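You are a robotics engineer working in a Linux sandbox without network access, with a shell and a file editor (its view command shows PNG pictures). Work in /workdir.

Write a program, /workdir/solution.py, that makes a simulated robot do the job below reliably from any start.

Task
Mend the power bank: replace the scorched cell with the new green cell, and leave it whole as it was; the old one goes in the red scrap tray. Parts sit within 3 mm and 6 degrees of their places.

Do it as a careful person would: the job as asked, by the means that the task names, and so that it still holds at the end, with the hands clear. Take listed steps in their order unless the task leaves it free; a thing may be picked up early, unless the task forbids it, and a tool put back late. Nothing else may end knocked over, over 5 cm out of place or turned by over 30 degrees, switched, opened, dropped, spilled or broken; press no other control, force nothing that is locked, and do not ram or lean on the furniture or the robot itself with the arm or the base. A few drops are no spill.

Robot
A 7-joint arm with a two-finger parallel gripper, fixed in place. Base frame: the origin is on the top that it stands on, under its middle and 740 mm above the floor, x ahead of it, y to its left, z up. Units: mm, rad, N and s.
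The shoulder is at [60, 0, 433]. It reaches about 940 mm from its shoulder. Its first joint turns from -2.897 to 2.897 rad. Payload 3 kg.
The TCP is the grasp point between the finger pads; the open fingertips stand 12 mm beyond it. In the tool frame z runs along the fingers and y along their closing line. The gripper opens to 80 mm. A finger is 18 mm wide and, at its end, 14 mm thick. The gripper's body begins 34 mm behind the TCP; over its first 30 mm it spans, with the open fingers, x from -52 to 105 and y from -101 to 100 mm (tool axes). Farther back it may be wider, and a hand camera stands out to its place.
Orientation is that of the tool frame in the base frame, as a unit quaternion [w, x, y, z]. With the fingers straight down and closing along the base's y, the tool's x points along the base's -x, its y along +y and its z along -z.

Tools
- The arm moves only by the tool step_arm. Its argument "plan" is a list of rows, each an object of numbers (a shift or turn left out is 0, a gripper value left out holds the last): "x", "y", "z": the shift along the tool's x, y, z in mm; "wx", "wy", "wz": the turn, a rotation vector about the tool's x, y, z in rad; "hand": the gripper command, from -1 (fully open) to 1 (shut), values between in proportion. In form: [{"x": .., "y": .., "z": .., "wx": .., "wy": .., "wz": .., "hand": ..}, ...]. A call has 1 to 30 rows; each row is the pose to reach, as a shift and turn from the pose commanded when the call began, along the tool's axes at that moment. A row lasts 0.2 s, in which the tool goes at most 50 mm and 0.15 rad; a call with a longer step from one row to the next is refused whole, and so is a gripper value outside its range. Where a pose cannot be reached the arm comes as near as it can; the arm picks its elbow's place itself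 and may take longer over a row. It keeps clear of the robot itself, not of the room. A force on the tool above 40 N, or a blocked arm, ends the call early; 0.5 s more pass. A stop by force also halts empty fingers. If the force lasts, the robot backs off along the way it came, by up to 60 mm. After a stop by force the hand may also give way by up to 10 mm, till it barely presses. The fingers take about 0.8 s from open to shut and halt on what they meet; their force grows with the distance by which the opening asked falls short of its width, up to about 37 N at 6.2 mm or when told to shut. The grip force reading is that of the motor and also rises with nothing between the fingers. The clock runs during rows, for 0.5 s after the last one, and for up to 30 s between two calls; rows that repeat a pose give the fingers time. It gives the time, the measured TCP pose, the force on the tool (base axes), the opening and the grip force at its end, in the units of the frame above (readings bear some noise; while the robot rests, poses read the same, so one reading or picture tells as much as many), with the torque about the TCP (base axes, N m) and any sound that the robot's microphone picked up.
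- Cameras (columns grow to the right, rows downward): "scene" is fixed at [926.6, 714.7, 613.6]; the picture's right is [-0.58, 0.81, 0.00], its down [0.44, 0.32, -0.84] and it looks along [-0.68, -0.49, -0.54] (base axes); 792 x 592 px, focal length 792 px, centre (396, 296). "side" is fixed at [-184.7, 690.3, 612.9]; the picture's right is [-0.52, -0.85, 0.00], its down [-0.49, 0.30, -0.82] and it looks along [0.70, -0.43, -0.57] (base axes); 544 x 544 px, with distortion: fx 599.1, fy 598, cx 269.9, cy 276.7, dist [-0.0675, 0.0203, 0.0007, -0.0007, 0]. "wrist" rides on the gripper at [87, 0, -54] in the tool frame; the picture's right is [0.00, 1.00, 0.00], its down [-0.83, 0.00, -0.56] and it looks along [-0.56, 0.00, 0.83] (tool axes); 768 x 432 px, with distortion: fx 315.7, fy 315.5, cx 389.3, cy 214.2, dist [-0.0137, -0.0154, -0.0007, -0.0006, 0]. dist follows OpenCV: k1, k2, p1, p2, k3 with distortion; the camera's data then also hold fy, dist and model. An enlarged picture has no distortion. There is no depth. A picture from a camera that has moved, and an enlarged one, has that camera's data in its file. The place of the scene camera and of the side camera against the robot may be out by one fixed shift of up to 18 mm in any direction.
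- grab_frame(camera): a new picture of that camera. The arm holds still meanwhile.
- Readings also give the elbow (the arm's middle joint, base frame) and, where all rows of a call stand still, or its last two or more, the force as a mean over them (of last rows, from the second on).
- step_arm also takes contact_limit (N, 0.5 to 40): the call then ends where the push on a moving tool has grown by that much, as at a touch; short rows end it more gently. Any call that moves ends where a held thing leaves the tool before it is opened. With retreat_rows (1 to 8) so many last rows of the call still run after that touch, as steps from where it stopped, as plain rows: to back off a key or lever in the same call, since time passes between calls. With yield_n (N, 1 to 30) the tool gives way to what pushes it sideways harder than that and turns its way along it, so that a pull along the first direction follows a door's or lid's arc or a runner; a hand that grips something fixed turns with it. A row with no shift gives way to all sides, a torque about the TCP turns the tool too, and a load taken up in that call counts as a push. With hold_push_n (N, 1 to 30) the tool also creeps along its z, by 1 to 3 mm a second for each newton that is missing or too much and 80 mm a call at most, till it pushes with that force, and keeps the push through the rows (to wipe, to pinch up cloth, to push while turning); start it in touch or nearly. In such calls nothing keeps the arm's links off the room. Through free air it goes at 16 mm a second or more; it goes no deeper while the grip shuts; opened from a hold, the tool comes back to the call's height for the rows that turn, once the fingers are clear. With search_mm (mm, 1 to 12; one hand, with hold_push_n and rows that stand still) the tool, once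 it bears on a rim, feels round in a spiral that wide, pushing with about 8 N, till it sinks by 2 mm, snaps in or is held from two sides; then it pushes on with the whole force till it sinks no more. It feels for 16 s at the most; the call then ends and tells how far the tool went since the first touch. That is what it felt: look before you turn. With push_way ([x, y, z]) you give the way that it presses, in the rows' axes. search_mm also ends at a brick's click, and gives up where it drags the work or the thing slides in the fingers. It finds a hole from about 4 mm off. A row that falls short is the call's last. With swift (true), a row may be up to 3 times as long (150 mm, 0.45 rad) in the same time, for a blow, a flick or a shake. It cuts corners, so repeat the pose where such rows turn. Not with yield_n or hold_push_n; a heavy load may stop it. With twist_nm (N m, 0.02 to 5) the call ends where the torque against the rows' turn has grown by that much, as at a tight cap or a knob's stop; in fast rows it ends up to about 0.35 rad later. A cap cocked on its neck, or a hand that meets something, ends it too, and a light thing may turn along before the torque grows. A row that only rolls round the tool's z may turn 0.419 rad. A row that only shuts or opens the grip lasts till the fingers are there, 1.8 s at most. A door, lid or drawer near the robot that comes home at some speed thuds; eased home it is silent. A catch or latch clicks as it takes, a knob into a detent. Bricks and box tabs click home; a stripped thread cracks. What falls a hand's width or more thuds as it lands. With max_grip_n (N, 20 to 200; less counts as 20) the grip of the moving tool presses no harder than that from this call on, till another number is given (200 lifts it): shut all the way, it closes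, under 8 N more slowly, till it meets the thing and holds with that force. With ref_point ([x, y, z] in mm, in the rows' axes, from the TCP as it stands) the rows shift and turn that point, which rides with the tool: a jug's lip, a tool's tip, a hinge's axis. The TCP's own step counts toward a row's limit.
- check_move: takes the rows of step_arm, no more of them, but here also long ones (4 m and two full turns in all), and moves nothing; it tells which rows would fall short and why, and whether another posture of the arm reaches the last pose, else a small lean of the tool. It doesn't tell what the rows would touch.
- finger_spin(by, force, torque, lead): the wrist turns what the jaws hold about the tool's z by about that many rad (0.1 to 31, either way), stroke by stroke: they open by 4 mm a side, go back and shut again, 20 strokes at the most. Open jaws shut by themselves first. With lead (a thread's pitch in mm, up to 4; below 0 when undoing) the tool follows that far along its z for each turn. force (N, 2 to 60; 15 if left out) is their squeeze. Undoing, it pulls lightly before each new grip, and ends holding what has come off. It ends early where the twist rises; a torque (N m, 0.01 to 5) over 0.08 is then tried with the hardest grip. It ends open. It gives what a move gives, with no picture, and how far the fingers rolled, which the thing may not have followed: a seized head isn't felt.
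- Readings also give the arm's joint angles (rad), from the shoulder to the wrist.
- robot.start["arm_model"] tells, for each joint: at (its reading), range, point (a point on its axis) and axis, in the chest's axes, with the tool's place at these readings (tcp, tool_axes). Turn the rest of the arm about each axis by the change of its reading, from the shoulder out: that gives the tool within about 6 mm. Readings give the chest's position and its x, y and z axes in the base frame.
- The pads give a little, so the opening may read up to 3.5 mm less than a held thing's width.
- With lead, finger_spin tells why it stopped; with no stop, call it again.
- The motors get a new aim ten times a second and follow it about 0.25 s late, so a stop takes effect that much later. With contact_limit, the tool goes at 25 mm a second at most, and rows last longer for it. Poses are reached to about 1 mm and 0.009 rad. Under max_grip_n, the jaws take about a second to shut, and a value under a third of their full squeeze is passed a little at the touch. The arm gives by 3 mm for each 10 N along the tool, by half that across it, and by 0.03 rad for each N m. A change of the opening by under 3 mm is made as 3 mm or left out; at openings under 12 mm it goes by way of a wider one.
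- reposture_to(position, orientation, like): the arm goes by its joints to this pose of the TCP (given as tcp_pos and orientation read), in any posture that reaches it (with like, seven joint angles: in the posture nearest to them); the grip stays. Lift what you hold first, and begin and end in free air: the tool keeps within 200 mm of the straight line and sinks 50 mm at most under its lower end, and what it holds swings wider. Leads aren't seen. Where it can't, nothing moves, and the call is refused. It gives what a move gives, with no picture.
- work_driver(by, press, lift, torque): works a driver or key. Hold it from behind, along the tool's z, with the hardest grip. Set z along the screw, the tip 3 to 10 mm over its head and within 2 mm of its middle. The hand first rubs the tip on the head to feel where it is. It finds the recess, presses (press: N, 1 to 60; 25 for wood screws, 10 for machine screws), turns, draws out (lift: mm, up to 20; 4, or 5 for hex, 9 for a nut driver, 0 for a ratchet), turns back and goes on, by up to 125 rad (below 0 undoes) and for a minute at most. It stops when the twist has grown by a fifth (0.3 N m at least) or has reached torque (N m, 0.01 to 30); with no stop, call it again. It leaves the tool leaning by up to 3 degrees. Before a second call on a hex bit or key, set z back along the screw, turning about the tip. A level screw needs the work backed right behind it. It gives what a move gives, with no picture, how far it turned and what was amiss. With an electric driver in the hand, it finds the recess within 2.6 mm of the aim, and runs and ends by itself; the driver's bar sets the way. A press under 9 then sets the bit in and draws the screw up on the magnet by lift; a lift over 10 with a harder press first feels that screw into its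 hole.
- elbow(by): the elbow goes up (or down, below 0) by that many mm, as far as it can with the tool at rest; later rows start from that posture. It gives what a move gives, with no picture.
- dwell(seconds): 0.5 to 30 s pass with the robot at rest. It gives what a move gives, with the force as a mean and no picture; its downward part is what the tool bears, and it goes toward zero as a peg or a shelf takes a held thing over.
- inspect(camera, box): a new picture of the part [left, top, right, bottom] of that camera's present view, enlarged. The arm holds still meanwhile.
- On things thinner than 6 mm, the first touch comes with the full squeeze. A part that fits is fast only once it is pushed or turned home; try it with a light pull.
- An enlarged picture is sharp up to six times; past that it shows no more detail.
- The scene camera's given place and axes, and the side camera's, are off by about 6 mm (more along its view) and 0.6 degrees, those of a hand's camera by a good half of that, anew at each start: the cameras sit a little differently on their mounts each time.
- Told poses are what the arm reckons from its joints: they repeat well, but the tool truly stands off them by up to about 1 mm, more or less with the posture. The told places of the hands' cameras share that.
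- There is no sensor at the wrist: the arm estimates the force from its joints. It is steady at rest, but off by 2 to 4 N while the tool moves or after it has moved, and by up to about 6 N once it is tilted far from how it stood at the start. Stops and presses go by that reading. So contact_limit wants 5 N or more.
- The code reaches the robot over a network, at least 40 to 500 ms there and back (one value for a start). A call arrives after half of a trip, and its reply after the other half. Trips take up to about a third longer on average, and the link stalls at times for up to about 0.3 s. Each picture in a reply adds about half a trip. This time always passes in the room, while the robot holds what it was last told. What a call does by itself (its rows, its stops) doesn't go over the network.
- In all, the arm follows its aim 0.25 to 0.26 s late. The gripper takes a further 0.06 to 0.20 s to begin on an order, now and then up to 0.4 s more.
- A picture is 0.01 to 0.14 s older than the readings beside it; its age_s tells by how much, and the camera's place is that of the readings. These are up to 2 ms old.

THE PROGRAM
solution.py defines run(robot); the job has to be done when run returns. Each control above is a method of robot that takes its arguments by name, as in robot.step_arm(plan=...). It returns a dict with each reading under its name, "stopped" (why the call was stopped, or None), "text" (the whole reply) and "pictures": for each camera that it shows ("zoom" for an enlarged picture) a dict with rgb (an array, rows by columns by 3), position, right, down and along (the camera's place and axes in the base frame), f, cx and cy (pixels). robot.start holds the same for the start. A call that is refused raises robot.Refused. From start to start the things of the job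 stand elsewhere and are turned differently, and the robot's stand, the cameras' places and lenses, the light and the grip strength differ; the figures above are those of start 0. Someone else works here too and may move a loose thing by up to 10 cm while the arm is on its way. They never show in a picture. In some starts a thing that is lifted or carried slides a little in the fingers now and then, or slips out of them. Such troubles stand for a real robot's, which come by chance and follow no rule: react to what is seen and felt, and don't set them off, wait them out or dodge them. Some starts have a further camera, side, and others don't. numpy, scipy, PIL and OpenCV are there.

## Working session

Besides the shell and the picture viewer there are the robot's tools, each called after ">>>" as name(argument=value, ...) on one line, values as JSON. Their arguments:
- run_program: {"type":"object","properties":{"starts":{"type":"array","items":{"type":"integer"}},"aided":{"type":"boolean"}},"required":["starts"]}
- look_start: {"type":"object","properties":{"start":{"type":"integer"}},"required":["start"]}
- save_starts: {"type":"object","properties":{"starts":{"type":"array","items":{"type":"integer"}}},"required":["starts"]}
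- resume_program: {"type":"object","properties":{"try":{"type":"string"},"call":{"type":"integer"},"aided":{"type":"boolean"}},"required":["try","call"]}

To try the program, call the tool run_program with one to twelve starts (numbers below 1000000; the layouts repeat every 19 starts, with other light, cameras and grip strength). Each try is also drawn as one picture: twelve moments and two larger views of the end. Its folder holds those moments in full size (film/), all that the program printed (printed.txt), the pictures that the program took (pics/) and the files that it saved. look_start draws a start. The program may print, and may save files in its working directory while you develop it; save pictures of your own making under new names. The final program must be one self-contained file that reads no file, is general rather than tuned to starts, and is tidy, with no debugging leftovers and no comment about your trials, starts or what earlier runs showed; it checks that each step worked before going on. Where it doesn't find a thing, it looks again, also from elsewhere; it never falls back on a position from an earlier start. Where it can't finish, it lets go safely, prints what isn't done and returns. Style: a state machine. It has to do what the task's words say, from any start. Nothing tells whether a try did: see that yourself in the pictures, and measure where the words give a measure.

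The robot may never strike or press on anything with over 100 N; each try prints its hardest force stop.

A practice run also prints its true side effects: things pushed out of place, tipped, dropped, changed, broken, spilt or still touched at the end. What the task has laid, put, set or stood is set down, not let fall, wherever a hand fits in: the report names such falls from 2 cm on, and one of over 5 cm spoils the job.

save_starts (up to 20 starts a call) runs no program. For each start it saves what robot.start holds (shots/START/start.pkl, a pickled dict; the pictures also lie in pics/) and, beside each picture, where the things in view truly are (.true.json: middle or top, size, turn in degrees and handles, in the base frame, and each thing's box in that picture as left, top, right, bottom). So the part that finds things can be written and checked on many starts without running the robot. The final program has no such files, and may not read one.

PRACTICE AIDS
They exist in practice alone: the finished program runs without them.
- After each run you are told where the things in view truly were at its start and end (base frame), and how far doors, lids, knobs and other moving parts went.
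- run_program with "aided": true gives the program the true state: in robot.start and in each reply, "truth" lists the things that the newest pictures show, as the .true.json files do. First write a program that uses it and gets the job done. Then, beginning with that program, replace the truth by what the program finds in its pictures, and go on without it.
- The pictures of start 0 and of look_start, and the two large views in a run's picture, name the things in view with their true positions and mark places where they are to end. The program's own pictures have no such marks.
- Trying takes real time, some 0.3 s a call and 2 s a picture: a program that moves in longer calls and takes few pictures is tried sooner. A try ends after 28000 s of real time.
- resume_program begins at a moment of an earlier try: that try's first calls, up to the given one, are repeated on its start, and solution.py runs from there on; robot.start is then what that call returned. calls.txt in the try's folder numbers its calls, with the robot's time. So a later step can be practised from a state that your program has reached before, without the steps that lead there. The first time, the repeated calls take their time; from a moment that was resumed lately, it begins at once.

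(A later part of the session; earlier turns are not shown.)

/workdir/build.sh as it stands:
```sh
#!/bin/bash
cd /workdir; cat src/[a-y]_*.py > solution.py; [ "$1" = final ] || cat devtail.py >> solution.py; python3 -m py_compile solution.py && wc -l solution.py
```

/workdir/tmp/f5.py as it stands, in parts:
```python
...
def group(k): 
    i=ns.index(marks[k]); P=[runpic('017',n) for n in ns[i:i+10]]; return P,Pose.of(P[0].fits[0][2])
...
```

```bash
cd /workdir && python3 - <<'E'
import glob,re,numpy as np,collections
rows=[]
for f in sorted(glob.glob('/workdir/runs/0[3-6]*/log.txt')):
    st=None;off=None;cur=None;drop=False
    for l in open(f):
        m=re.match(r'\[\d+\] ([A-Z_]+)$',l.strip())
        if m: st=m.group(1)
        m=re.search(r'  offset \[(.*?)\]',l)
        if m: off=float(m.group(1).split()[2])
        if st in('INSERT_NEW_CELL',) and off is not None:
            m=re.search(r'  grip \[(.*?)\] \[(.*?)\]',l)
            if m:
                g=[float(x) for x in m.group(1).split()]; cur=dict(run=f.split('/')[-2],z=round(np.hypot(g[1],g[2]),1),cost=float(m.group(2).split()[2]),h=[],res='ok'); rows.append(cur); drop=False
            m=re.search(r'  hold \[(.*?)\]',l)
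            if m and cur: cur['h'].append(round(float(m.group(1).split()[2])-off,1))
            if 'DROP' in l: drop=True
            if 'SETBACK' in l and cur and cur['res']=='ok':
                cur['res']='inj' if drop else 'slip' if 'left the' in l else 'ok2' if 'anew' in l else 'other'
by=collections.defaultdict(list)
for r in rows: by[r['z']].append(r)
for z,rs in sorted(by.items()):
    h=[r['h'][0] for r in rs if r['h']]
    print(z,len(rs),dict(collections.Counter(r['res'] for r in rs)),np.percentile(h,[0,50,100]) if h else '')
for r in rows:
    if r['h'] and max(r['h'])>11: print(r)
E
```

```text
7.0 183 {'inj': 15, 'other': 4, 'ok': 158, 'slip': 6} [5.7 7.9 8.8]
7.5 23 {'ok2': 21, 'slip': 2} [12.3  12.85 14.6 ]
7.9 1 {'ok2': 1} [24.6 24.6 24.6]
8.0 56 {'ok2': 50, 'slip': 2, 'other': 1, 'ok': 1, 'inj': 2} [ 7.2  9.2 10.9]
8.4 4 {'other': 1, 'ok': 3} [8.1 8.9 9.8]
9.3 1 {'ok': 1} [8.5 8.5 8.5]
9.4 2 {'ok2': 2} [8.4 8.5 8.6]
9.5 59 {'other': 3, 'ok': 50, 'inj': 5, 'slip': 1} [ 9.  10.3 12.4]
12.5 5 {'ok': 1, 'slip': 4} [13.9 14.8 15.7]
13.5 4 {'ok2': 1, 'slip': 1, 'other': 1, 'ok': 1} [14.6  14.65 14.7 ]
{'run': '034_start1000', 'z': np.float64(7.5), 'cost': 4.12, 'h': [13.4, 11.9], 'res': 'ok2'}
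{'run': '034_start1005', 'z': np.float64(9.5), 'cost': 1.02, 'h': [11.3, 10.8], 'res': 'ok'}
{'run': '035_start1019', 'z': np.float64(7.5), 'cost': 4.12, 'h': [13.1, 14.0], 'res': 'ok2'}
{'run': '036_start4', 'z': np.float64(8.0), 'cost': 4.35, 'h': [9.2, 11.9], 'res': 'ok2'}
{'run': '037_start12', 'z': np.float64(7.5), 'cost': 4.12, 'h': [12.5, 11.7], 'res': 'ok2'}
{'run': '037_start5', 'z': np.float64(7.5), 'cost': 4.35, 'h': [14.6, 14.8], 'res': 'ok2'}
{'run': '039_start16', 'z': np.float64(13.5), 'cost': 7.78, 'h': [14.7, 14.4], 'res': 'ok2'}
{'run': '039_start8', 'z': np.float64(13.5), 'cost': 7.5, 'h': [14.6, 14.4], 'res': 'ok'}
{'run': '040_start2007', 'z': np.float64(7.5), 'cost': 4.12, 'h': [13.2, 12.8], 'res': 'ok2'}
{'run': '041_start2003', 'z': np.float64(12.5), 'cost': 9.1, 'h': [13.9, 14.0], 'res': 'ok'}
{'run': '042_start31', 'z': np.float64(7.5), 'cost': 4.12, 'h': [12.9, 12.1], 'res': 'ok2'}
{'run': '042_start35', 'z': np.float64(9.5), 'cost': 0.82, 'h': [11.0, 11.1], 'res': 'ok'}
{'run': '043_start31', 'z': np.float64(7.5), 'cost': 4.12, 'h': [12.3, 12.0], 'res': 'ok2'}
{'run': '045_start31', 'z': np.float64(7.5), 'cost': 4.12, 'h': [12.6], 'res': 'slip'}
{'run': '046_start31', 'z': np.float64(7.5), 'cost': 4.12, 'h': [12.3, 12.0], 'res': 'ok2'}
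{'run': '050_start3014', 'z': np.float64(7.5), 'cost': 4.12, 'h': [13.0, 12.2], 'res': 'ok2'}
{'run': '051_start3033', 'z': np.float64(7.5), 'cost': 4.12, 'h': [12.8, 14.0], 'res': 'ok2'}
{'run': '051_start3052', 'z': np.float64(7.5), 'cost': 4.12, 'h': [12.6, 11.6], 'res': 'ok2'}
{'run': '051_start3071', 'z': np.float64(7.5), 'cost': 4.12, 'h': [12.9, 15.3], 'res': 'ok2'}
{'run': '051_start3090', 'z': np.float64(7.5), 'cost': 4.12, 'h': [13.1, 12.2], 'res': 'ok2'}
{'run': '051_start3109', 'z': np.float64(7.5), 'cost': 4.12, 'h': [12.7, 11.3], 'res': 'ok2'}
{'run': '051_start3147', 'z': np.float64(7.5), 'cost': 4.12, 'h': [12.4, 12.0], 'res': 'ok2'}
{'run': '051_start3166', 'z': np.float64(7.5), 'cost': 4.12, 'h': [12.4, 12.1], 'res': 'ok2'}
{'run': '055_start4002', 'z': np.float64(7.5), 'cost': 4.12, 'h': [12.8, 12.7], 'res': 'ok2'}
{'run': '055_start4003', 'z': np.float64(9.5), 'cost': 0.82, 'h': [10.6, 11.2], 'res': 'ok'}
{'run': '056_start4013', 'z': np.float64(8.0), 'cost': 4.35, 'h': [8.5, 12.0], 'res': 'ok2'}
{'run': '056_start4021', 'z': np.float64(7.5), 'cost': 4.12, 'h': [13.2, 13.1], 'res': 'ok2'}
{'run': '058_start4006', 'z': np.float64(9.5), 'cost': 0.82, 'h': [11.4, 10.6], 'res': 'ok'}
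{'run': '066_start6016', 'z': np.float64(7.5), 'cost': 4.14, 'h': [13.2, 12.8], 'res': 'ok2'}
{'run': '066_start6017', 'z': np.float64(9.5), 'cost': 0.82, 'h': [11.6, 10.9], 'res': 'ok'}
{'run': '066_start6035', 'z': np.float64(7.5), 'cost': 4.14, 'h': [12.7, 12.1], 'res': 'ok2'}
{'run': '068_start12', 'z': np.float64(7.5), 'cost': 4.14, 'h': [13.5, 12.4], 'res': 'ok2'}
{'run': '068_start16', 'z': np.float64(7.9), 'cost': 5.56, 'h': [24.6, 24.6], 'res': 'ok2'}
{'run': '069_start29', 'z': np.float64(9.5), 'cost': 1.07, 'h': [12.4, 12.4], 'res': 'ok'}
{'run': '069_start36', 'z': np.float64(12.5), 'cost': 9.1, 'h': [15.7], 'res': 'slip'}
{'run': '069_start36', 'z': np.float64(9.5), 'cost': 1.02, 'h': [11.6, 11.3], 'res': 'ok'}
```

```bash
cd /workdir && ./build.sh final && cp solution.py tmp/final_070.py && rm -rf tmp/src_070 && cp -r src tmp/src_070 && python3 -m pyflakes solution.py 2>&1 | head; grep -n "open(\|pickle\|truth\|DROP" solution.py; ls runs | grep -c "start70[0-9][0-9]"
```

```text
1759 solution.py
python3.13: No module named pyflakes
0
```

>>> run_program(starts=[7000,7001,7002,7003,7004,7005,7006,7007,7008,7009,7010,7011])

```text
start 7000: the program ran to its end; ended at 288 s after 215 calls; force stops 0; side effects: none; picture: runs/070_start7000/film.png
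truly, at the start (base frame, mm): green cell middle [248.0, 211.0, 15.0], turned 42.0 degrees; power bank lid middle [475.0, 280.0, 49.0], turned -180.0 degrees; red scrap tray top [290.0, 365.0, 10.0], turned -180.0 degrees; power bank leaflet middle [456.0, -24.0, 133.0], turned -175.0 degrees; clamped power bank middle [475.0, 280.0, 29.0], turned -180.0 degrees; blue job board middle [475.0, 265.0, 9.0], turned -180.0 degrees; scrap tray middle [290.0, 365.0, 19.0], turned -180.0 degrees
truly, at the end (base frame, mm): green cell middle [491.0, 295.0, 45.0], turned 180.0 degrees; power bank lid middle [475.0, 280.0, 49.0], turned -180.0 degrees; scorched cell middle [289.0, 363.0, 19.0], turned -180.0 degrees; red scrap tray top [290.0, 365.0, 10.0], turned -180.0 degrees; clamped power bank middle [475.0, 280.0, 29.0], turned 180.0 degrees; blue job board middle [475.0, 265.0, 9.0], turned 180.0 degrees; scrap tray middle [290.0, 365.0, 19.0], turned -180.0 degrees; power bank leaflet middle [456.0, -24.0, 133.0], turned -175.0 degrees
The power bank is mended and the scorched cell is in the scrap tray.

start 7001: the program ran to its end; ended at 261 s after 236 calls; force stops 0; side effects: none; picture: runs/070_start7001/film.png
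truly, at the start (base frame, mm): green cell middle [373.0, 320.0, 15.0], turned -88.0 degrees; power bank lid middle [475.0, 280.0, 49.0], turned -180.0 degrees; red scrap tray top [240.0, 288.0, 10.0], turned -87.0 degrees; power bank leaflet middle [446.0, -37.0, 133.0], turned -172.0 degrees
truly, at the end (base frame, mm): green cell middle [491.0, 295.0, 45.0], turned -180.0 degrees; power bank lid middle [475.0, 280.0, 49.0], turned -180.0 degrees; scorched cell middle [240.0, 287.0, 19.0], turned -87.0 degrees; red scrap tray top [240.0, 288.0, 10.0], turned -87.0 degrees; clamped power bank middle [475.0, 280.0, 29.0], turned -180.0 degrees; blue job board middle [475.0, 265.0, 9.0], turned -180.0 degrees; scrap tray middle [240.0, 288.0, 19.0], turned -87.0 degrees; power bank leaflet middle [446.0, -37.0, 133.0], turned -172.0 degrees
While putting in the new cell: the new cell has to be gripped anew.
The power bank is mended and the scorched cell is in the scrap tray.

start 7002: the program ran to its end; ended at 262 s after 227 calls; force stops 0; side effects: none; picture: runs/070_start7002/film.png
truly, at the start (base frame, mm): green cell middle [247.0, 254.0, 15.0], turned 16.0 degrees; power bank lid middle [475.0, 280.0, 49.0], turned -180.0 degrees; red scrap tray top [290.0, 365.0, 10.0], turned -180.0 degrees; clamped power bank middle [475.0, 280.0, 29.0], turned -180.0 degrees; blue job board middle [475.0, 265.0, 9.0], turned -180.0 degrees; scrap tray middle [290.0, 365.0, 19.0], turned -180.0 degrees; power bank leaflet middle [539.0, -22.0, 133.0], turned -175.0 degrees
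truly, at the end (base frame, mm): green cell middle [491.0, 296.0, 45.0], turned -180.0 degrees; power bank lid middle [475.0, 280.0, 49.0], turned -180.0 degrees; scorched cell middle [288.0, 362.0, 19.0], turned -180.0 degrees; red scrap tray top [290.0, 365.0, 10.0], turned 180.0 degrees; clamped power bank middle [475.0, 280.0, 29.0], turned -180.0 degrees; blue job board middle [475.0, 265.0, 9.0], turned -180.0 degrees; scrap tray middle [290.0, 365.0, 19.0], turned 180.0 degrees; power bank leaflet middle [539.0, -22.0, 133.0], turned -175.0 degrees
While putting the lid back: the lid is not where it was expected.
The power bank is mended and the scorched cell is in the scrap tray.

start 7003: the program ran to its end; ended at 244 s after 221 calls; force stops 0; side effects: none; picture: runs/070_start7003/film.png
truly, at the start (base frame, mm): green cell middle [242.0, 267.0, 15.0], turned -51.0 degrees; power bank lid middle [475.0, 280.0, 49.0], turned -180.0 degrees; red scrap tray top [290.0, 365.0, 10.0], turned -180.0 degrees; scrap tray middle [290.0, 365.0, 19.0], turned -180.0 degrees; clamped power bank middle [475.0, 280.0, 29.0], turned -180.0 degrees; blue job board middle [475.0, 265.0, 9.0], turned -180.0 degrees
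truly, at the end (base frame, mm): green cell middle [491.0, 295.0, 45.0], turned -180.0 degrees; power bank lid middle [475.0, 280.0, 49.0], turned 180.0 degrees; scorched cell middle [290.0, 367.0, 19.0], turned 180.0 degrees; red scrap tray top [290.0, 365.0, 10.0], turned -180.0 degrees; clamped power bank middle [475.0, 280.0, 29.0], turned -180.0 degrees; blue job board middle [475.0, 265.0, 9.0], turned -180.0 degrees; scrap tray middle [290.0, 365.0, 19.0], turned -180.0 degrees; power bank leaflet middle [441.0, -34.0, 133.0], turned 178.0 degrees
The power bank is mended and the scorched cell is in the scrap tray.

start 7004: the program ran to its end; ended at 432 s after 381 calls; force stops 0; side effects: none; picture: runs/070_start7004/film.png
truly, at the start (base frame, mm): green cell middle [187.0, 266.0, 15.0], turned -28.0 degrees; power bank lid middle [425.0, 280.0, 49.0], turned -180.0 degrees; red scrap tray top [240.0, 365.0, 10.0], turned -180.0 degrees; scrap tray middle [240.0, 365.0, 19.0], turned -180.0 degrees; clamped power bank middle [425.0, 280.0, 29.0], turned -180.0 degrees; blue job board middle [425.0, 265.0, 9.0], turned -180.0 degrees
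truly, at the end (base frame, mm): green cell middle [440.0, 295.0, 45.0], turned -180.0 degrees; power bank lid middle [425.0, 280.0, 49.0], turned -180.0 degrees; scorched cell middle [239.0, 363.0, 19.0], turned 180.0 degrees; red scrap tray top [240.0, 365.0, 10.0], turned 180.0 degrees; clamped power bank middle [425.0, 280.0, 29.0], turned -180.0 degrees; blue job board middle [425.0, 265.0, 9.0], turned -180.0 degrees; scrap tray middle [240.0, 365.0, 19.0], turned 180.0 degrees; power bank leaflet middle [505.0, -23.0, 133.0], turned 175.0 degrees
While taking off the lid: the lid has left the fingers.
While putting in the new cell: the new cell has to be gripped anew.
The power bank is mended and the scorched cell is in the scrap tray.

start 7005: the program ran to its end; ended at 234 s after 213 calls; force stops 0; side effects: none; picture: runs/070_start7005/film.png
truly, at the start (base frame, mm): green cell middle [259.0, 257.0, 15.0], turned -98.0 degrees; power bank lid middle [475.0, 280.0, 49.0], turned -180.0 degrees; red scrap tray top [290.0, 365.0, 10.0], turned -180.0 degrees; clamped power bank middle [475.0, 280.0, 29.0], turned -180.0 degrees; blue job board middle [475.0, 265.0, 9.0], turned -180.0 degrees; scrap tray middle [290.0, 365.0, 19.0], turned -180.0 degrees; power bank leaflet middle [488.0, -27.0, 133.0], turned 174.0 degrees
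truly, at the end (base frame, mm): green cell middle [491.0, 296.0, 45.0], turned -180.0 degrees; power bank lid middle [475.0, 280.0, 49.0], turned 180.0 degrees; scorched cell middle [288.0, 362.0, 19.0], turned 180.0 degrees; red scrap tray top [290.0, 365.0, 10.0], turned -180.0 degrees; clamped power bank middle [475.0, 280.0, 29.0], turned 180.0 degrees; blue job board middle [475.0, 265.0, 9.0], turned 180.0 degrees; scrap tray middle [290.0, 365.0, 19.0], turned -180.0 degrees; power bank leaflet middle [488.0, -27.0, 133.0], turned 174.0 degrees
The power bank is mended and the scorched cell is in the scrap tray.

start 7006: the program ran to its end; ended at 242 s after 220 calls; force stops 0; side effects: none; picture: runs/070_start7006/film.png
truly, at the start (base frame, mm): green cell middle [244.0, 615.0, 15.0], turned 120.0 degrees; power bank lid middle [230.0, 375.0, 49.0], turned 90.0 degrees; red scrap tray top [315.0, 560.0, 10.0], turned 90.0 degrees; clamped power bank middle [230.0, 375.0, 29.0], turned 90.0 degrees; blue job board middle [215.0, 375.0, 9.0], turned 90.0 degrees; scrap tray middle [315.0, 560.0, 19.0], turned 90.0 degrees; power bank leaflet middle [-64.0, 483.0, 133.0], turned 93.0 degrees
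truly, at the end (base frame, mm): green cell middle [245.0, 359.0, 45.0], turned 90.0 degrees; power bank lid middle [230.0, 375.0, 49.0], turned 90.0 degrees; scorched cell middle [314.0, 559.0, 19.0], turned 90.0 degrees; red scrap tray top [315.0, 560.0, 10.0], turned 90.0 degrees; clamped power bank middle [230.0, 375.0, 29.0], turned 90.0 degrees; blue job board middle [215.0, 375.0, 9.0], turned 90.0 degrees; scrap tray middle [315.0, 560.0, 19.0], turned 90.0 degrees; power bank leaflet middle [-64.0, 483.0, 133.0], turned 93.0 degrees
The power bank is mended and the scorched cell is in the scrap tray.

start 7007: the program ran to its end; ended at 277 s after 230 calls; force stops 0; side effects: none; picture: runs/070_start7007/film.png
truly, at the start (base frame, mm): green cell middle [250.0, 243.0, 17.0], turned -25.0 degrees; power bank lid middle [475.0, 280.0, 49.0], turned -180.0 degrees; red scrap tray top [290.0, 365.0, 10.0], turned -180.0 degrees; clamped power bank middle [475.0, 280.0, 29.0], turned -180.0 degrees; scrap tray middle [290.0, 365.0, 19.0], turned -180.0 degrees; blue job board middle [475.0, 265.0, 9.0], turned -180.0 degrees
truly, at the end (base frame, mm): green cell middle [491.0, 295.0, 45.0], turned 180.0 degrees; power bank lid middle [475.0, 280.0, 49.0], turned 180.0 degrees; scorched cell middle [290.0, 363.0, 19.0], turned -180.0 degrees; red scrap tray top [290.0, 365.0, 10.0], turned -180.0 degrees; clamped power bank middle [475.0, 280.0, 29.0], turned 180.0 degrees; blue job board middle [475.0, 265.0, 9.0], turned -180.0 degrees; scrap tray middle [290.0, 365.0, 19.0], turned -180.0 degrees; power bank leaflet middle [378.0, -24.0, 133.0], turned 174.0 degrees
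While putting the lid back: the lid is not where it was expected.
The power bank is mended and the scorched cell is in the scrap tray.

start 7008: the program ran to its end; ended at 290 s after 247 calls; force stops 0; side effects: none; picture: runs/070_start7008/film.png
truly, at the start (base frame, mm): green cell middle [262.0, -6.0, 15.0], turned -122.0 degrees; power bank lid middle [463.0, -138.0, 49.0], turned 135.0 degrees; red scrap tray top [392.0, 53.0, 10.0], turned 135.0 degrees; scrap tray middle [392.0, 53.0, 19.0], turned 135.0 degrees
truly, at the end (base frame, mm): green cell middle [485.0, -139.0, 45.0], turned 135.0 degrees; power bank lid middle [463.0, -138.0, 49.0], turned 135.0 degrees; scorched cell middle [391.0, 51.0, 19.0], turned 135.0 degrees; red scrap tray top [392.0, 53.0, 10.0], turned 135.0 degrees; clamped power bank middle [463.0, -138.0, 29.0], turned 135.0 degrees; blue job board middle [453.0, -148.0, 9.0], turned 135.0 degrees; scrap tray middle [392.0, 53.0, 19.0], turned 135.0 degrees; power bank leaflet middle [232.0, -331.0, 133.0], turned 136.0 degrees
While putting the strap back: the strap has to be gripped anew.
The power bank is mended and the scorched cell is in the scrap tray.

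start 7009: the program ran to its end; ended at 244 s after 221 calls; force stops 0; side effects: none; picture: runs/070_start7009/film.png
truly, at the start (base frame, mm): green cell middle [203.0, 274.0, 15.0], turned -27.0 degrees; power bank lid middle [425.0, 280.0, 49.0], turned -180.0 degrees; red scrap tray top [240.0, 365.0, 10.0], turned -180.0 degrees; scrap tray middle [240.0, 365.0, 19.0], turned -180.0 degrees
truly, at the end (base frame, mm): green cell middle [441.0, 296.0, 45.0], turned -180.0 degrees; power bank lid middle [425.0, 280.0, 49.0], turned -180.0 degrees; scorched cell middle [238.0, 363.0, 19.0], turned -180.0 degrees; red scrap tray top [240.0, 365.0, 10.0], turned -180.0 degrees; clamped power bank middle [425.0, 280.0, 29.0], turned 180.0 degrees; blue job board middle [425.0, 265.0, 9.0], turned 180.0 degrees; scrap tray middle [240.0, 365.0, 19.0], turned -180.0 degrees; power bank leaflet middle [421.0, -36.0, 133.0], turned -177.0 degrees
The power bank is mended and the scorched cell is in the scrap tray.

start 7010: the program ran to its end; ended at 226 s after 212 calls; force stops 0; side effects: none; picture: runs/070_start7010/film.png
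truly, at the start (base frame, mm): green cell middle [479.0, 391.0, 15.0], turned -71.0 degrees; power bank lid middle [475.0, 280.0, 49.0], turned -180.0 degrees; red scrap tray top [290.0, 365.0, 10.0], turned -180.0 degrees; scrap tray middle [290.0, 365.0, 19.0], turned -180.0 degrees; clamped power bank middle [475.0, 280.0, 29.0], turned -180.0 degrees; blue job board middle [475.0, 265.0, 9.0], turned -180.0 degrees; power bank leaflet middle [407.0, -38.0, 133.0], turned 178.0 degrees
truly, at the end (base frame, mm): green cell middle [491.0, 295.0, 45.0], turned -180.0 degrees; power bank lid middle [475.0, 280.0, 49.0], turned -180.0 degrees; scorched cell middle [289.0, 366.0, 19.0], turned 180.0 degrees; red scrap tray top [290.0, 365.0, 10.0], turned 180.0 degrees; clamped power bank middle [475.0, 280.0, 29.0], turned -180.0 degrees; blue job board middle [475.0, 265.0, 9.0], turned 180.0 degrees; scrap tray middle [290.0, 365.0, 19.0], turned 180.0 degrees; power bank leaflet middle [407.0, -38.0, 133.0], turned 178.0 degrees
The power bank is mended and the scorched cell is in the scrap tray.

start 7011: the program ran to its end; ended at 246 s after 211 calls; force stops 0; side effects: none; picture: runs/070_start7011/film.png
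truly, at the start (base frame, mm): green cell middle [235.0, 282.0, 15.0], turned 173.0 degrees; power bank lid middle [475.0, 280.0, 49.0], turned -180.0 degrees; red scrap tray top [290.0, 365.0, 10.0], turned -180.0 degrees; scrap tray middle [290.0, 365.0, 19.0], turned -180.0 degrees; clamped power bank middle [475.0, 280.0, 29.0], turned -180.0 degrees; blue job board middle [475.0, 265.0, 9.0], turned -180.0 degrees
truly, at the end (base frame, mm): green cell middle [491.0, 295.0, 45.0], turned -180.0 degrees; power bank lid middle [475.0, 280.0, 49.0], turned -180.0 degrees; scorched cell middle [290.0, 364.0, 19.0], turned -180.0 degrees; red scrap tray top [290.0, 365.0, 10.0], turned 180.0 degrees; clamped power bank middle [475.0, 280.0, 29.0], turned -180.0 degrees; blue job board middle [475.0, 265.0, 9.0], turned 180.0 degrees; scrap tray middle [290.0, 365.0, 19.0], turned 180.0 degrees; power bank leaflet middle [397.0, -27.0, 133.0], turned 171.0 degrees
The power bank is mended and the scorched cell is in the scrap tray.
```

View /workdir/runs/070_start7004/film.png

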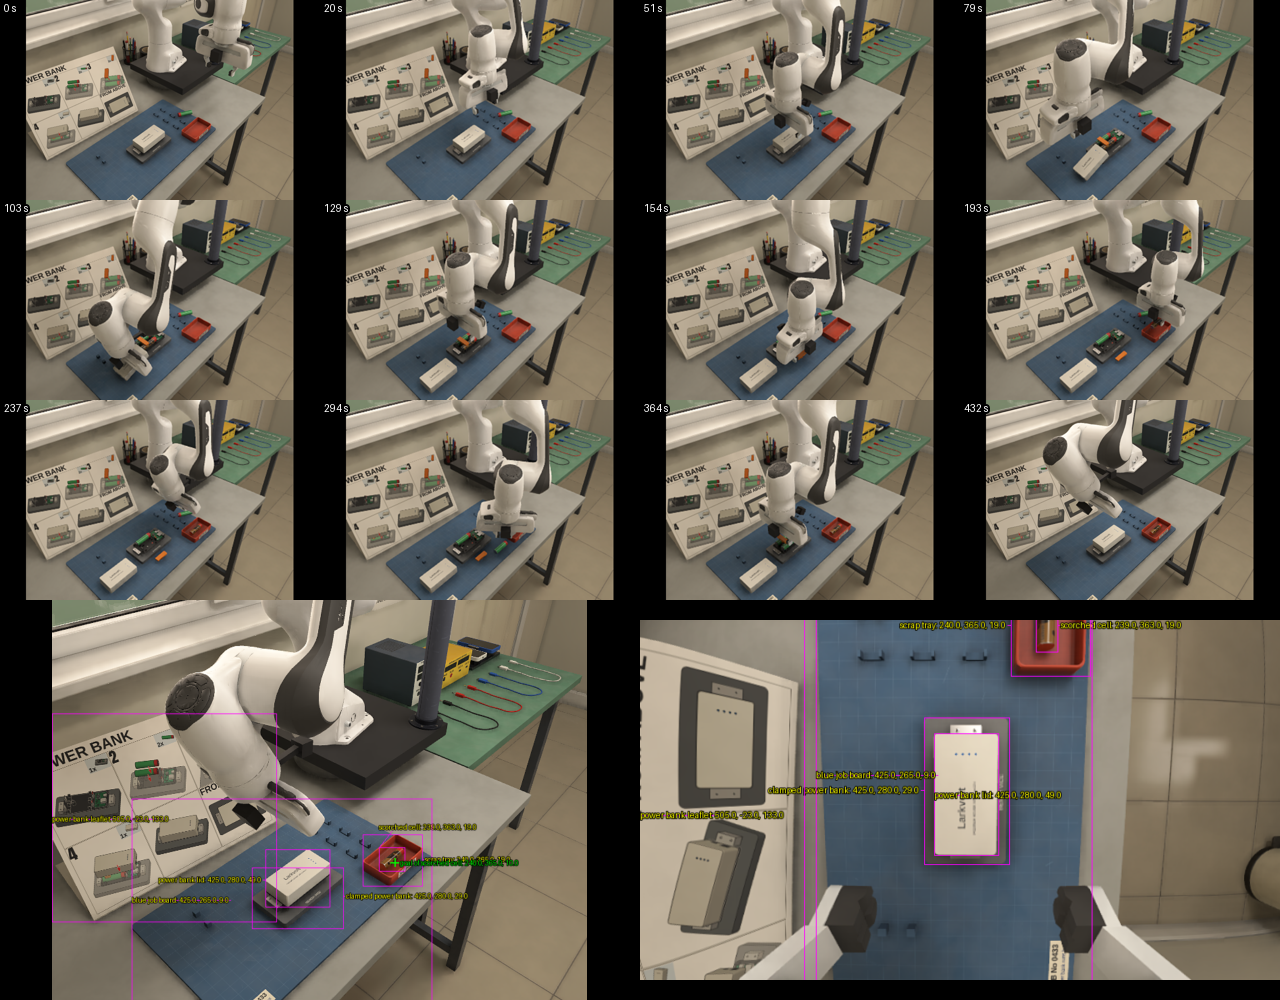

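```bash
cd /workdir && awk '{print $4}' runs/070_start7004/calls.txt | sort | uniq -c; awk '$4=="check_move"{c++; next} {if(c>5) print $1, c; c=0}' runs/070_start7004/calls.txt; cat > tmp/a.py <<'E'
import glob,cv2,numpy as np,sys
fs=sorted(glob.glob(f'/workdir/runs/{sys.argv[1]}/pics/*_zoom.png'),key=lambda f:int(f.split('/')[-1].split('_')[0]))
print(len(fs))
fs=fs[int(sys.argv[2]):int(sys.argv[3])]
ims=[]
for f in fs:
    im=cv2.resize(cv2.imread(f),(384,216),interpolation=cv2.INTER_AREA); cv2.putText(im,f.split('/')[-1][:4],(4,18),0,.6,(0,255,255),2); ims.append(im)
while len(ims)%4: ims.append(ims[0]*0)
cv2.imwrite('/workdir/tmp/m.png',np.vstack([np.hstack(ims[i:i+4]) for i in range(0,len(ims),4)]))
E
python3 tmp/a.py 070_start7008 32 52
```

```text
    146 check_move
      1 grab_frame
     68 inspect
    166 step_arm
254 103
62
```

View /workdir/tmp/m.png

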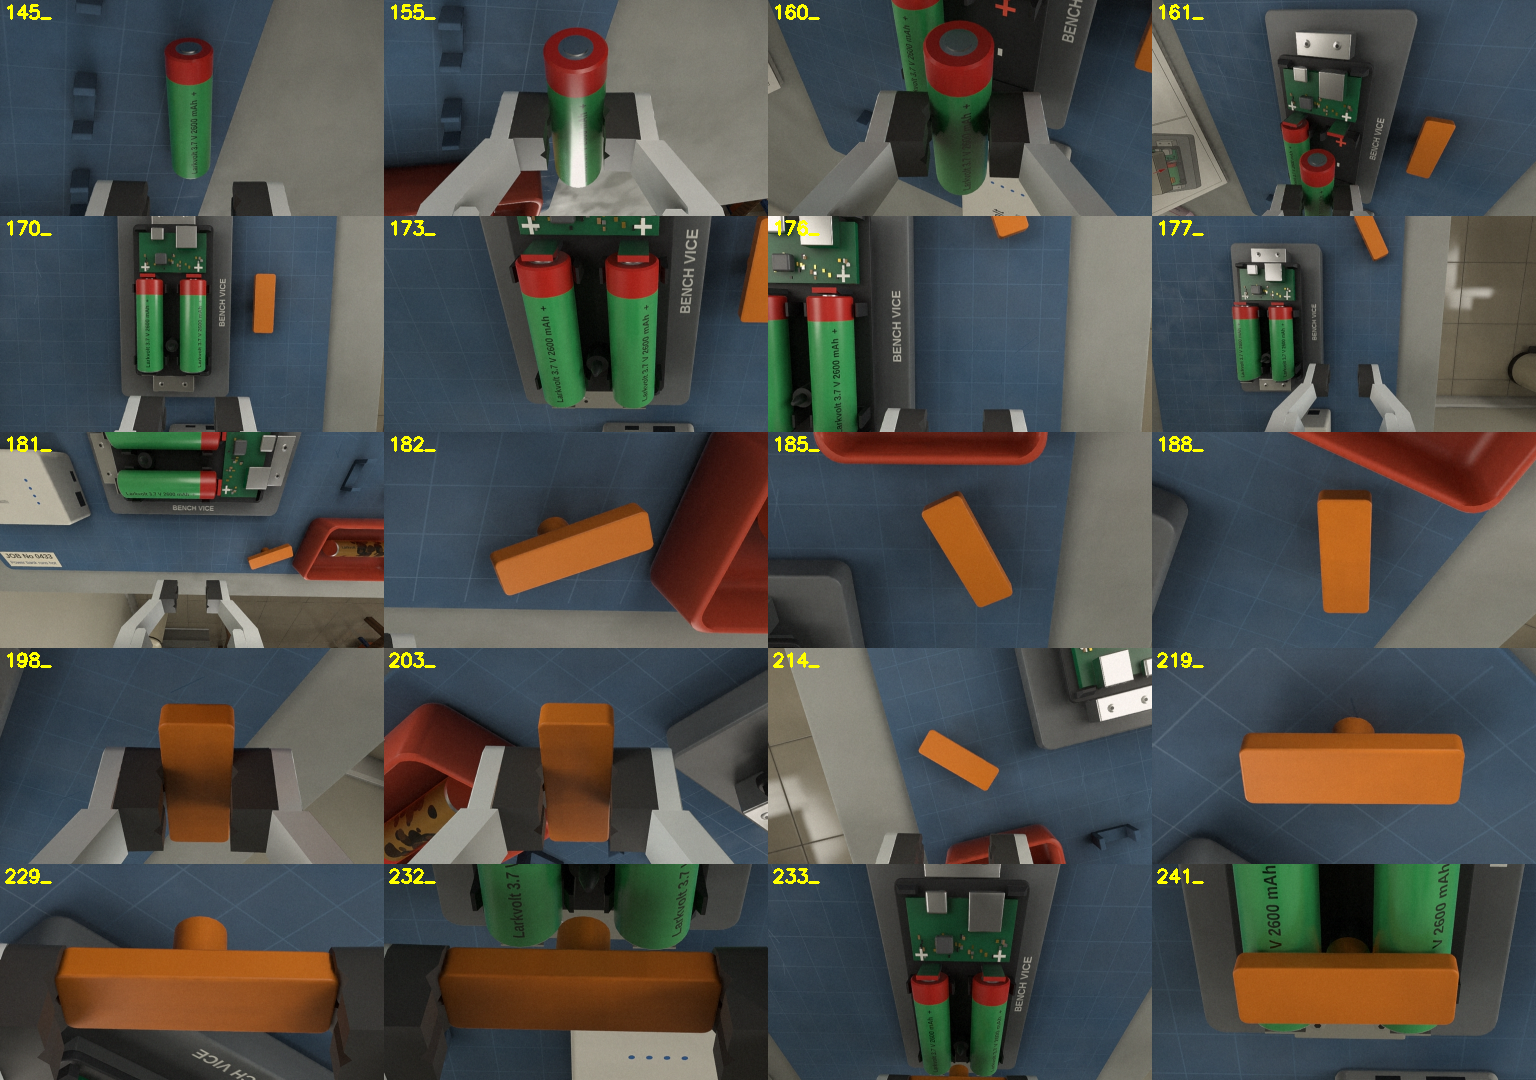

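>>> run_program(starts=[7012,7013,7014,7015,7016,7017,7018,7019,7020,7021,7022,7023])

```text
start 7012: the program ran to its end; ended at 287 s after 227 calls; force stops 0; side effects: none; picture: runs/071_start7012/film.png
truly, at the start (base frame, mm): green cell middle [293.0, -49.0, 15.0], turned -162.0 degrees; power bank lid middle [499.0, -173.0, 49.0], turned 135.0 degrees; red scrap tray top [428.0, 18.0, 10.0], turned 135.0 degrees; scrap tray middle [428.0, 18.0, 19.0], turned 135.0 degrees
truly, at the end (base frame, mm): green cell middle [521.0, -173.0, 45.0], turned 135.0 degrees; power bank lid middle [499.0, -173.0, 49.0], turned 135.0 degrees; scorched cell middle [429.0, 20.0, 19.0], turned 135.0 degrees; red scrap tray top [428.0, 18.0, 10.0], turned 135.0 degrees; clamped power bank middle [499.0, -173.0, 29.0], turned 135.0 degrees; blue job board middle [488.0, -184.0, 9.0], turned 135.0 degrees; scrap tray middle [428.0, 18.0, 19.0], turned 135.0 degrees; power bank leaflet middle [329.0, -427.0, 133.0], turned 129.0 degrees
While putting in the new cell: the new cell is not where it was expected.
The power bank is mended and the scorched cell is in the scrap tray.

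start 7013: the program ran to its end; ended at 233 s after 212 calls; force stops 0; side effects: none; picture: runs/071_start7013/film.png
truly, at the start (base frame, mm): green cell middle [214.0, 267.0, 15.0], turned -85.0 degrees; power bank lid middle [425.0, 280.0, 49.0], turned -180.0 degrees; red scrap tray top [240.0, 365.0, 10.0], turned -180.0 degrees; power bank leaflet middle [401.0, -27.0, 133.0], turned 172.0 degrees; clamped power bank middle [425.0, 280.0, 29.0], turned -180.0 degrees; blue job board middle [425.0, 265.0, 9.0], turned -180.0 degrees
truly, at the end (base frame, mm): green cell middle [441.0, 295.0, 45.0], turned -180.0 degrees; power bank lid middle [425.0, 280.0, 49.0], turned -180.0 degrees; scorched cell middle [240.0, 362.0, 19.0], turned -180.0 degrees; red scrap tray top [240.0, 365.0, 10.0], turned 180.0 degrees; clamped power bank middle [425.0, 280.0, 29.0], turned -180.0 degrees; blue job board middle [425.0, 265.0, 9.0], turned -180.0 degrees; scrap tray middle [240.0, 365.0, 19.0], turned 180.0 degrees; power bank leaflet middle [401.0, -27.0, 133.0], turned 172.0 degrees
The power bank is mended and the scorched cell is in the scrap tray.

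start 7014: the program ran to its end; ended at 325 s after 237 calls; force stops 0; side effects: none; picture: runs/071_start7014/film.png
truly, at the start (base frame, mm): green cell middle [580.0, 143.0, 15.0], turned 89.0 degrees; power bank lid middle [475.0, 180.0, 49.0], turned -180.0 degrees; red scrap tray top [290.0, 265.0, 10.0], turned -180.0 degrees; power bank leaflet middle [499.0, -126.0, 133.0], turned 174.0 degrees
truly, at the end (base frame, mm): green cell middle [492.0, 195.0, 45.0], turned -180.0 degrees; power bank lid middle [475.0, 180.0, 49.0], turned -180.0 degrees; scorched cell middle [290.0, 262.0, 19.0], turned 180.0 degrees; red scrap tray top [290.0, 265.0, 10.0], turned 180.0 degrees; clamped power bank middle [475.0, 180.0, 29.0], turned 180.0 degrees; blue job board middle [475.0, 165.0, 9.0], turned 180.0 degrees; scrap tray middle [290.0, 265.0, 19.0], turned 180.0 degrees; power bank leaflet middle [499.0, -126.0, 133.0], turned 174.0 degrees
While putting in the new cell: the new cell has to be gripped anew.
The power bank is mended and the scorched cell is in the scrap tray.

start 7015: the program ran to its end; ended at 335 s after 240 calls; force stops 0; side effects: none; picture: runs/071_start7015/film.png
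truly, at the start (base frame, mm): green cell middle [303.0, -61.0, 15.0], turned 24.0 degrees; power bank lid middle [499.0, -173.0, 49.0], turned 135.0 degrees; red scrap tray top [428.0, 18.0, 10.0], turned 135.0 degrees; power bank leaflet middle [279.0, -404.0, 133.0], turned 129.0 degrees; clamped power bank middle [499.0, -173.0, 29.0], turned 135.0 degrees; blue job board middle [488.0, -184.0, 9.0], turned 135.0 degrees
truly, at the end (base frame, mm): green cell middle [521.0, -173.0, 45.0], turned 135.0 degrees; power bank lid middle [499.0, -173.0, 49.0], turned 135.0 degrees; scorched cell middle [425.0, 16.0, 19.0], turned 135.0 degrees; red scrap tray top [428.0, 18.0, 10.0], turned 135.0 degrees; clamped power bank middle [499.0, -173.0, 29.0], turned 135.0 degrees; blue job board middle [488.0, -184.0, 9.0], turned 135.0 degrees; scrap tray middle [428.0, 18.0, 19.0], turned 135.0 degrees; power bank leaflet middle [279.0, -404.0, 133.0], turned 129.0 degrees
While putting in the new cell: the new cell has to be gripped anew.
The power bank is mended and the scorched cell is in the scrap tray.

start 7016: the program ran to its end; ended at 453 s after 343 calls; force stops 0; side effects: none; picture: runs/071_start7016/film.png
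truly, at the start (base frame, mm): green cell middle [241.0, 280.0, 15.0], turned 134.0 degrees; power bank lid middle [475.0, 280.0, 49.0], turned -180.0 degrees; red scrap tray top [290.0, 365.0, 10.0], turned -180.0 degrees; scrap tray middle [290.0, 365.0, 19.0], turned -180.0 degrees; clamped power bank middle [475.0, 280.0, 29.0], turned -180.0 degrees; blue job board middle [475.0, 265.0, 9.0], turned -180.0 degrees
truly, at the end (base frame, mm): green cell middle [490.0, 295.0, 45.0], turned -180.0 degrees; power bank lid middle [475.0, 280.0, 49.0], turned 180.0 degrees; scorched cell middle [289.0, 362.0, 19.0], turned -180.0 degrees; red scrap tray top [290.0, 365.0, 10.0], turned -180.0 degrees; clamped power bank middle [475.0, 280.0, 29.0], turned -180.0 degrees; blue job board middle [475.0, 265.0, 9.0], turned 180.0 degrees; scrap tray middle [290.0, 365.0, 19.0], turned -180.0 degrees; power bank leaflet middle [585.0, -38.0, 133.0], turned 172.0 degrees
While taking off the lid: something is in the way of the lid.
While putting the lid back: the lid has to be gripped anew.
The power bank is mended and the scorched cell is in the scrap tray.

start 7017: the program ran to its end; ended at 287 s after 245 calls; force stops 0; side effects: none; picture: runs/071_start7017/film.png
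truly, at the start (base frame, mm): green cell middle [278.0, 209.0, 15.0], turned 162.0 degrees; power bank lid middle [475.0, 280.0, 49.0], turned -180.0 degrees; red scrap tray top [290.0, 365.0, 10.0], turned -180.0 degrees; scrap tray middle [290.0, 365.0, 19.0], turned -180.0 degrees; clamped power bank middle [475.0, 280.0, 29.0], turned -180.0 degrees
truly, at the end (base frame, mm): green cell middle [491.0, 295.0, 45.0], turned 180.0 degrees; power bank lid middle [475.0, 280.0, 49.0], turned 180.0 degrees; scorched cell middle [289.0, 366.0, 19.0], turned 180.0 degrees; red scrap tray top [290.0, 365.0, 10.0], turned 180.0 degrees; clamped power bank middle [475.0, 280.0, 29.0], turned 180.0 degrees; blue job board middle [475.0, 265.0, 9.0], turned 180.0 degrees; scrap tray middle [290.0, 365.0, 19.0], turned 180.0 degrees; power bank leaflet middle [515.0, -20.0, 133.0], turned -180.0 degrees
While putting in the new cell: the new cell has to be gripped anew.
The power bank is mended and the scorched cell is in the scrap tray.

start 7018: the program ran to its end; ended at 244 s after 212 calls; force stops 0; side effects: none; picture: runs/071_start7018/film.png
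truly, at the start (base frame, mm): green cell middle [253.0, -23.0, 15.0], turned 83.0 degrees; power bank lid middle [463.0, -138.0, 49.0], turned 135.0 degrees; red scrap tray top [392.0, 53.0, 10.0], turned 135.0 degrees; clamped power bank middle [463.0, -138.0, 29.0], turned 135.0 degrees; blue job board middle [453.0, -148.0, 9.0], turned 135.0 degrees; power bank leaflet middle [199.0, -325.0, 133.0], turned 139.0 degrees; scrap tray middle [392.0, 53.0, 19.0], turned 135.0 degrees
truly, at the end (base frame, mm): green cell middle [486.0, -138.0, 45.0], turned 135.0 degrees; power bank lid middle [463.0, -138.0, 49.0], turned 135.0 degrees; scorched cell middle [393.0, 54.0, 19.0], turned 135.0 degrees; red scrap tray top [392.0, 53.0, 10.0], turned 135.0 degrees; clamped power bank middle [463.0, -138.0, 29.0], turned 135.0 degrees; blue job board middle [453.0, -148.0, 9.0], turned 135.0 degrees; scrap tray middle [392.0, 53.0, 19.0], turned 135.0 degrees; power bank leaflet middle [199.0, -325.0, 133.0], turned 139.0 degrees
The power bank is mended and the scorched cell is in the scrap tray.

start 7019: the program ran to its end; ended at 248 s after 218 calls; force stops 0; side effects: none; picture: runs/071_start7019/film.png
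truly, at the start (base frame, mm): green cell middle [248.0, 211.0, 15.0], turned 42.0 degrees; power bank lid middle [475.0, 280.0, 49.0], turned -180.0 degrees; red scrap tray top [290.0, 365.0, 10.0], turned -180.0 degrees; clamped power bank middle [475.0, 280.0, 29.0], turned -180.0 degrees; blue job board middle [475.0, 265.0, 9.0], turned -180.0 degrees; scrap tray middle [290.0, 365.0, 19.0], turned -180.0 degrees; power bank leaflet middle [456.0, -24.0, 133.0], turned -175.0 degrees
truly, at the end (base frame, mm): green cell middle [490.0, 295.0, 45.0], turned -180.0 degrees; power bank lid middle [475.0, 280.0, 49.0], turned 180.0 degrees; scorched cell middle [290.0, 362.0, 19.0], turned -180.0 degrees; red scrap tray top [290.0, 365.0, 10.0], turned 180.0 degrees; clamped power bank middle [475.0, 280.0, 29.0], turned -180.0 degrees; blue job board middle [475.0, 265.0, 9.0], turned 180.0 degrees; scrap tray middle [290.0, 365.0, 19.0], turned 180.0 degrees; power bank leaflet middle [456.0, -24.0, 133.0], turned -175.0 degrees
The power bank is mended and the scorched cell is in the scrap tray.

start 7020: the program ran to its end; ended at 316 s after 238 calls; force stops 0; side effects: none; picture: runs/071_start7020/film.png
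truly, at the start (base frame, mm): green cell middle [373.0, 320.0, 15.0], turned -88.0 degrees; power bank lid middle [475.0, 280.0, 49.0], turned -180.0 degrees; red scrap tray top [240.0, 288.0, 10.0], turned -87.0 degrees; power bank leaflet middle [446.0, -37.0, 133.0], turned -172.0 degrees; clamped power bank middle [475.0, 280.0, 29.0], turned -180.0 degrees; blue job board middle [475.0, 265.0, 9.0], turned -180.0 degrees
truly, at the end (base frame, mm): green cell middle [491.0, 295.0, 45.0], turned 180.0 degrees; power bank lid middle [475.0, 280.0, 49.0], turned 180.0 degrees; scorched cell middle [243.0, 288.0, 19.0], turned -87.0 degrees; red scrap tray top [240.0, 288.0, 10.0], turned -87.0 degrees; clamped power bank middle [475.0, 280.0, 29.0], turned 180.0 degrees; blue job board middle [475.0, 265.0, 9.0], turned -180.0 degrees; scrap tray middle [240.0, 288.0, 19.0], turned -87.0 degrees; power bank leaflet middle [446.0, -37.0, 133.0], turned -172.0 degrees
While putting in the new cell: the new cell has to be gripped anew.
The power bank is mended and the scorched cell is in the scrap tray.

start 7021: the program ran to its end; ended at 315 s after 214 calls; force stops 0; side effects: none; picture: runs/071_start7021/film.png
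truly, at the start (base frame, mm): green cell middle [247.0, 254.0, 15.0], turned 16.0 degrees; power bank lid middle [475.0, 280.0, 49.0], turned -180.0 degrees; red scrap tray top [290.0, 365.0, 10.0], turned -180.0 degrees; power bank leaflet middle [539.0, -22.0, 133.0], turned -175.0 degrees
truly, at the end (base frame, mm): green cell middle [491.0, 296.0, 45.0], turned 180.0 degrees; power bank lid middle [475.0, 280.0, 49.0], turned -180.0 degrees; scorched cell middle [290.0, 365.0, 19.0], turned 180.0 degrees; red scrap tray top [290.0, 365.0, 10.0], turned 180.0 degrees; clamped power bank middle [475.0, 280.0, 29.0], turned -180.0 degrees; blue job board middle [475.0, 265.0, 9.0], turned -180.0 degrees; scrap tray middle [290.0, 365.0, 19.0], turned 180.0 degrees; power bank leaflet middle [539.0, -22.0, 133.0], turned -175.0 degrees
The power bank is mended and the scorched cell is in the scrap tray.

start 7022: the program ran to its end; ended at 274 s after 215 calls; force stops 0; side effects: none; picture: runs/071_start7022/film.png
truly, at the start (base frame, mm): green cell middle [242.0, 267.0, 15.0], turned -51.0 degrees; power bank lid middle [475.0, 280.0, 49.0], turned -180.0 degrees; red scrap tray top [290.0, 365.0, 10.0], turned -180.0 degrees; clamped power bank middle [475.0, 280.0, 29.0], turned -180.0 degrees; blue job board middle [475.0, 265.0, 9.0], turned -180.0 degrees; scrap tray middle [290.0, 365.0, 19.0], turned -180.0 degrees; power bank leaflet middle [441.0, -34.0, 133.0], turned 178.0 degrees
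truly, at the end (base frame, mm): green cell middle [491.0, 295.0, 45.0], turned 180.0 degrees; power bank lid middle [475.0, 280.0, 49.0], turned -180.0 degrees; scorched cell middle [289.0, 362.0, 19.0], turned -180.0 degrees; red scrap tray top [290.0, 365.0, 10.0], turned -180.0 degrees; clamped power bank middle [475.0, 280.0, 29.0], turned -180.0 degrees; blue job board middle [475.0, 265.0, 9.0], turned 180.0 degrees; scrap tray middle [290.0, 365.0, 19.0], turned -180.0 degrees; power bank leaflet middle [441.0, -34.0, 133.0], turned 178.0 degrees
The power bank is mended and the scorched cell is in the scrap tray.

start 7023: the program ran to its end; ended at 377 s after 386 calls; force stops 0; side effects: none; picture: runs/071_start7023/film.png
truly, at the start (base frame, mm): green cell middle [187.0, 266.0, 15.0], turned -28.0 degrees; power bank lid middle [425.0, 280.0, 49.0], turned -180.0 degrees; red scrap tray top [240.0, 365.0, 10.0], turned -180.0 degrees; scrap tray middle [240.0, 365.0, 19.0], turned -180.0 degrees; clamped power bank middle [425.0, 280.0, 29.0], turned -180.0 degrees; blue job board middle [425.0, 265.0, 9.0], turned -180.0 degrees
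truly, at the end (base frame, mm): green cell middle [442.0, 295.0, 45.0], turned 179.0 degrees; power bank lid middle [425.0, 280.0, 49.0], turned 180.0 degrees; scorched cell middle [240.0, 366.0, 19.0], turned 180.0 degrees; red scrap tray top [240.0, 365.0, 10.0], turned -180.0 degrees; clamped power bank middle [425.0, 280.0, 29.0], turned 180.0 degrees; blue job board middle [425.0, 265.0, 9.0], turned -180.0 degrees; scrap tray middle [240.0, 365.0, 19.0], turned -180.0 degrees; power bank leaflet middle [505.0, -23.0, 133.0], turned 175.0 degrees
While putting in the new cell: the new cell has to be gripped anew.
While putting the lid back: the lid catches on the way down.
The power bank is mended and the scorched cell is in the scrap tray.
```

```bash
cd /workdir && python3 tmp/a.py 071_start7023 52 72; ls runs/071_start7023; tail -75 runs/071_start7023/calls.txt | awk '{printf "%s:%s ", $1, substr($4,1,4)}'
```

```text
70
calls.txt
film
film.png
pics
printed.txt
solution.py
312:step 313:step 314:step 315:step 316:step 317:step 318:step 319:step 320:insp 321:chec 322:step 323:insp 324:insp 325:step 326:step 327:step 328:insp 329:step 330:step 331:step 332:insp 333:step 334:step 335:step 336:insp 337:step 338:step 339:step 340:insp 341:step 342:step 343:step 344:insp 345:step 346:step 347:step 348:insp 349:step 350:step 351:step 352:insp 353:step 354:step 355:step 356:insp 357:step 358:step 359:step 360:insp 361:step 362:step 363:step 364:insp 365:step 366:chec 367:step 368:insp 369:insp 370:step 371:step 372:step 373:step 374:step 375:step 376:insp 377:chec 378:step 379:insp 380:chec 381:step 382:insp 383:chec 384:step 385:insp 386:step 
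```

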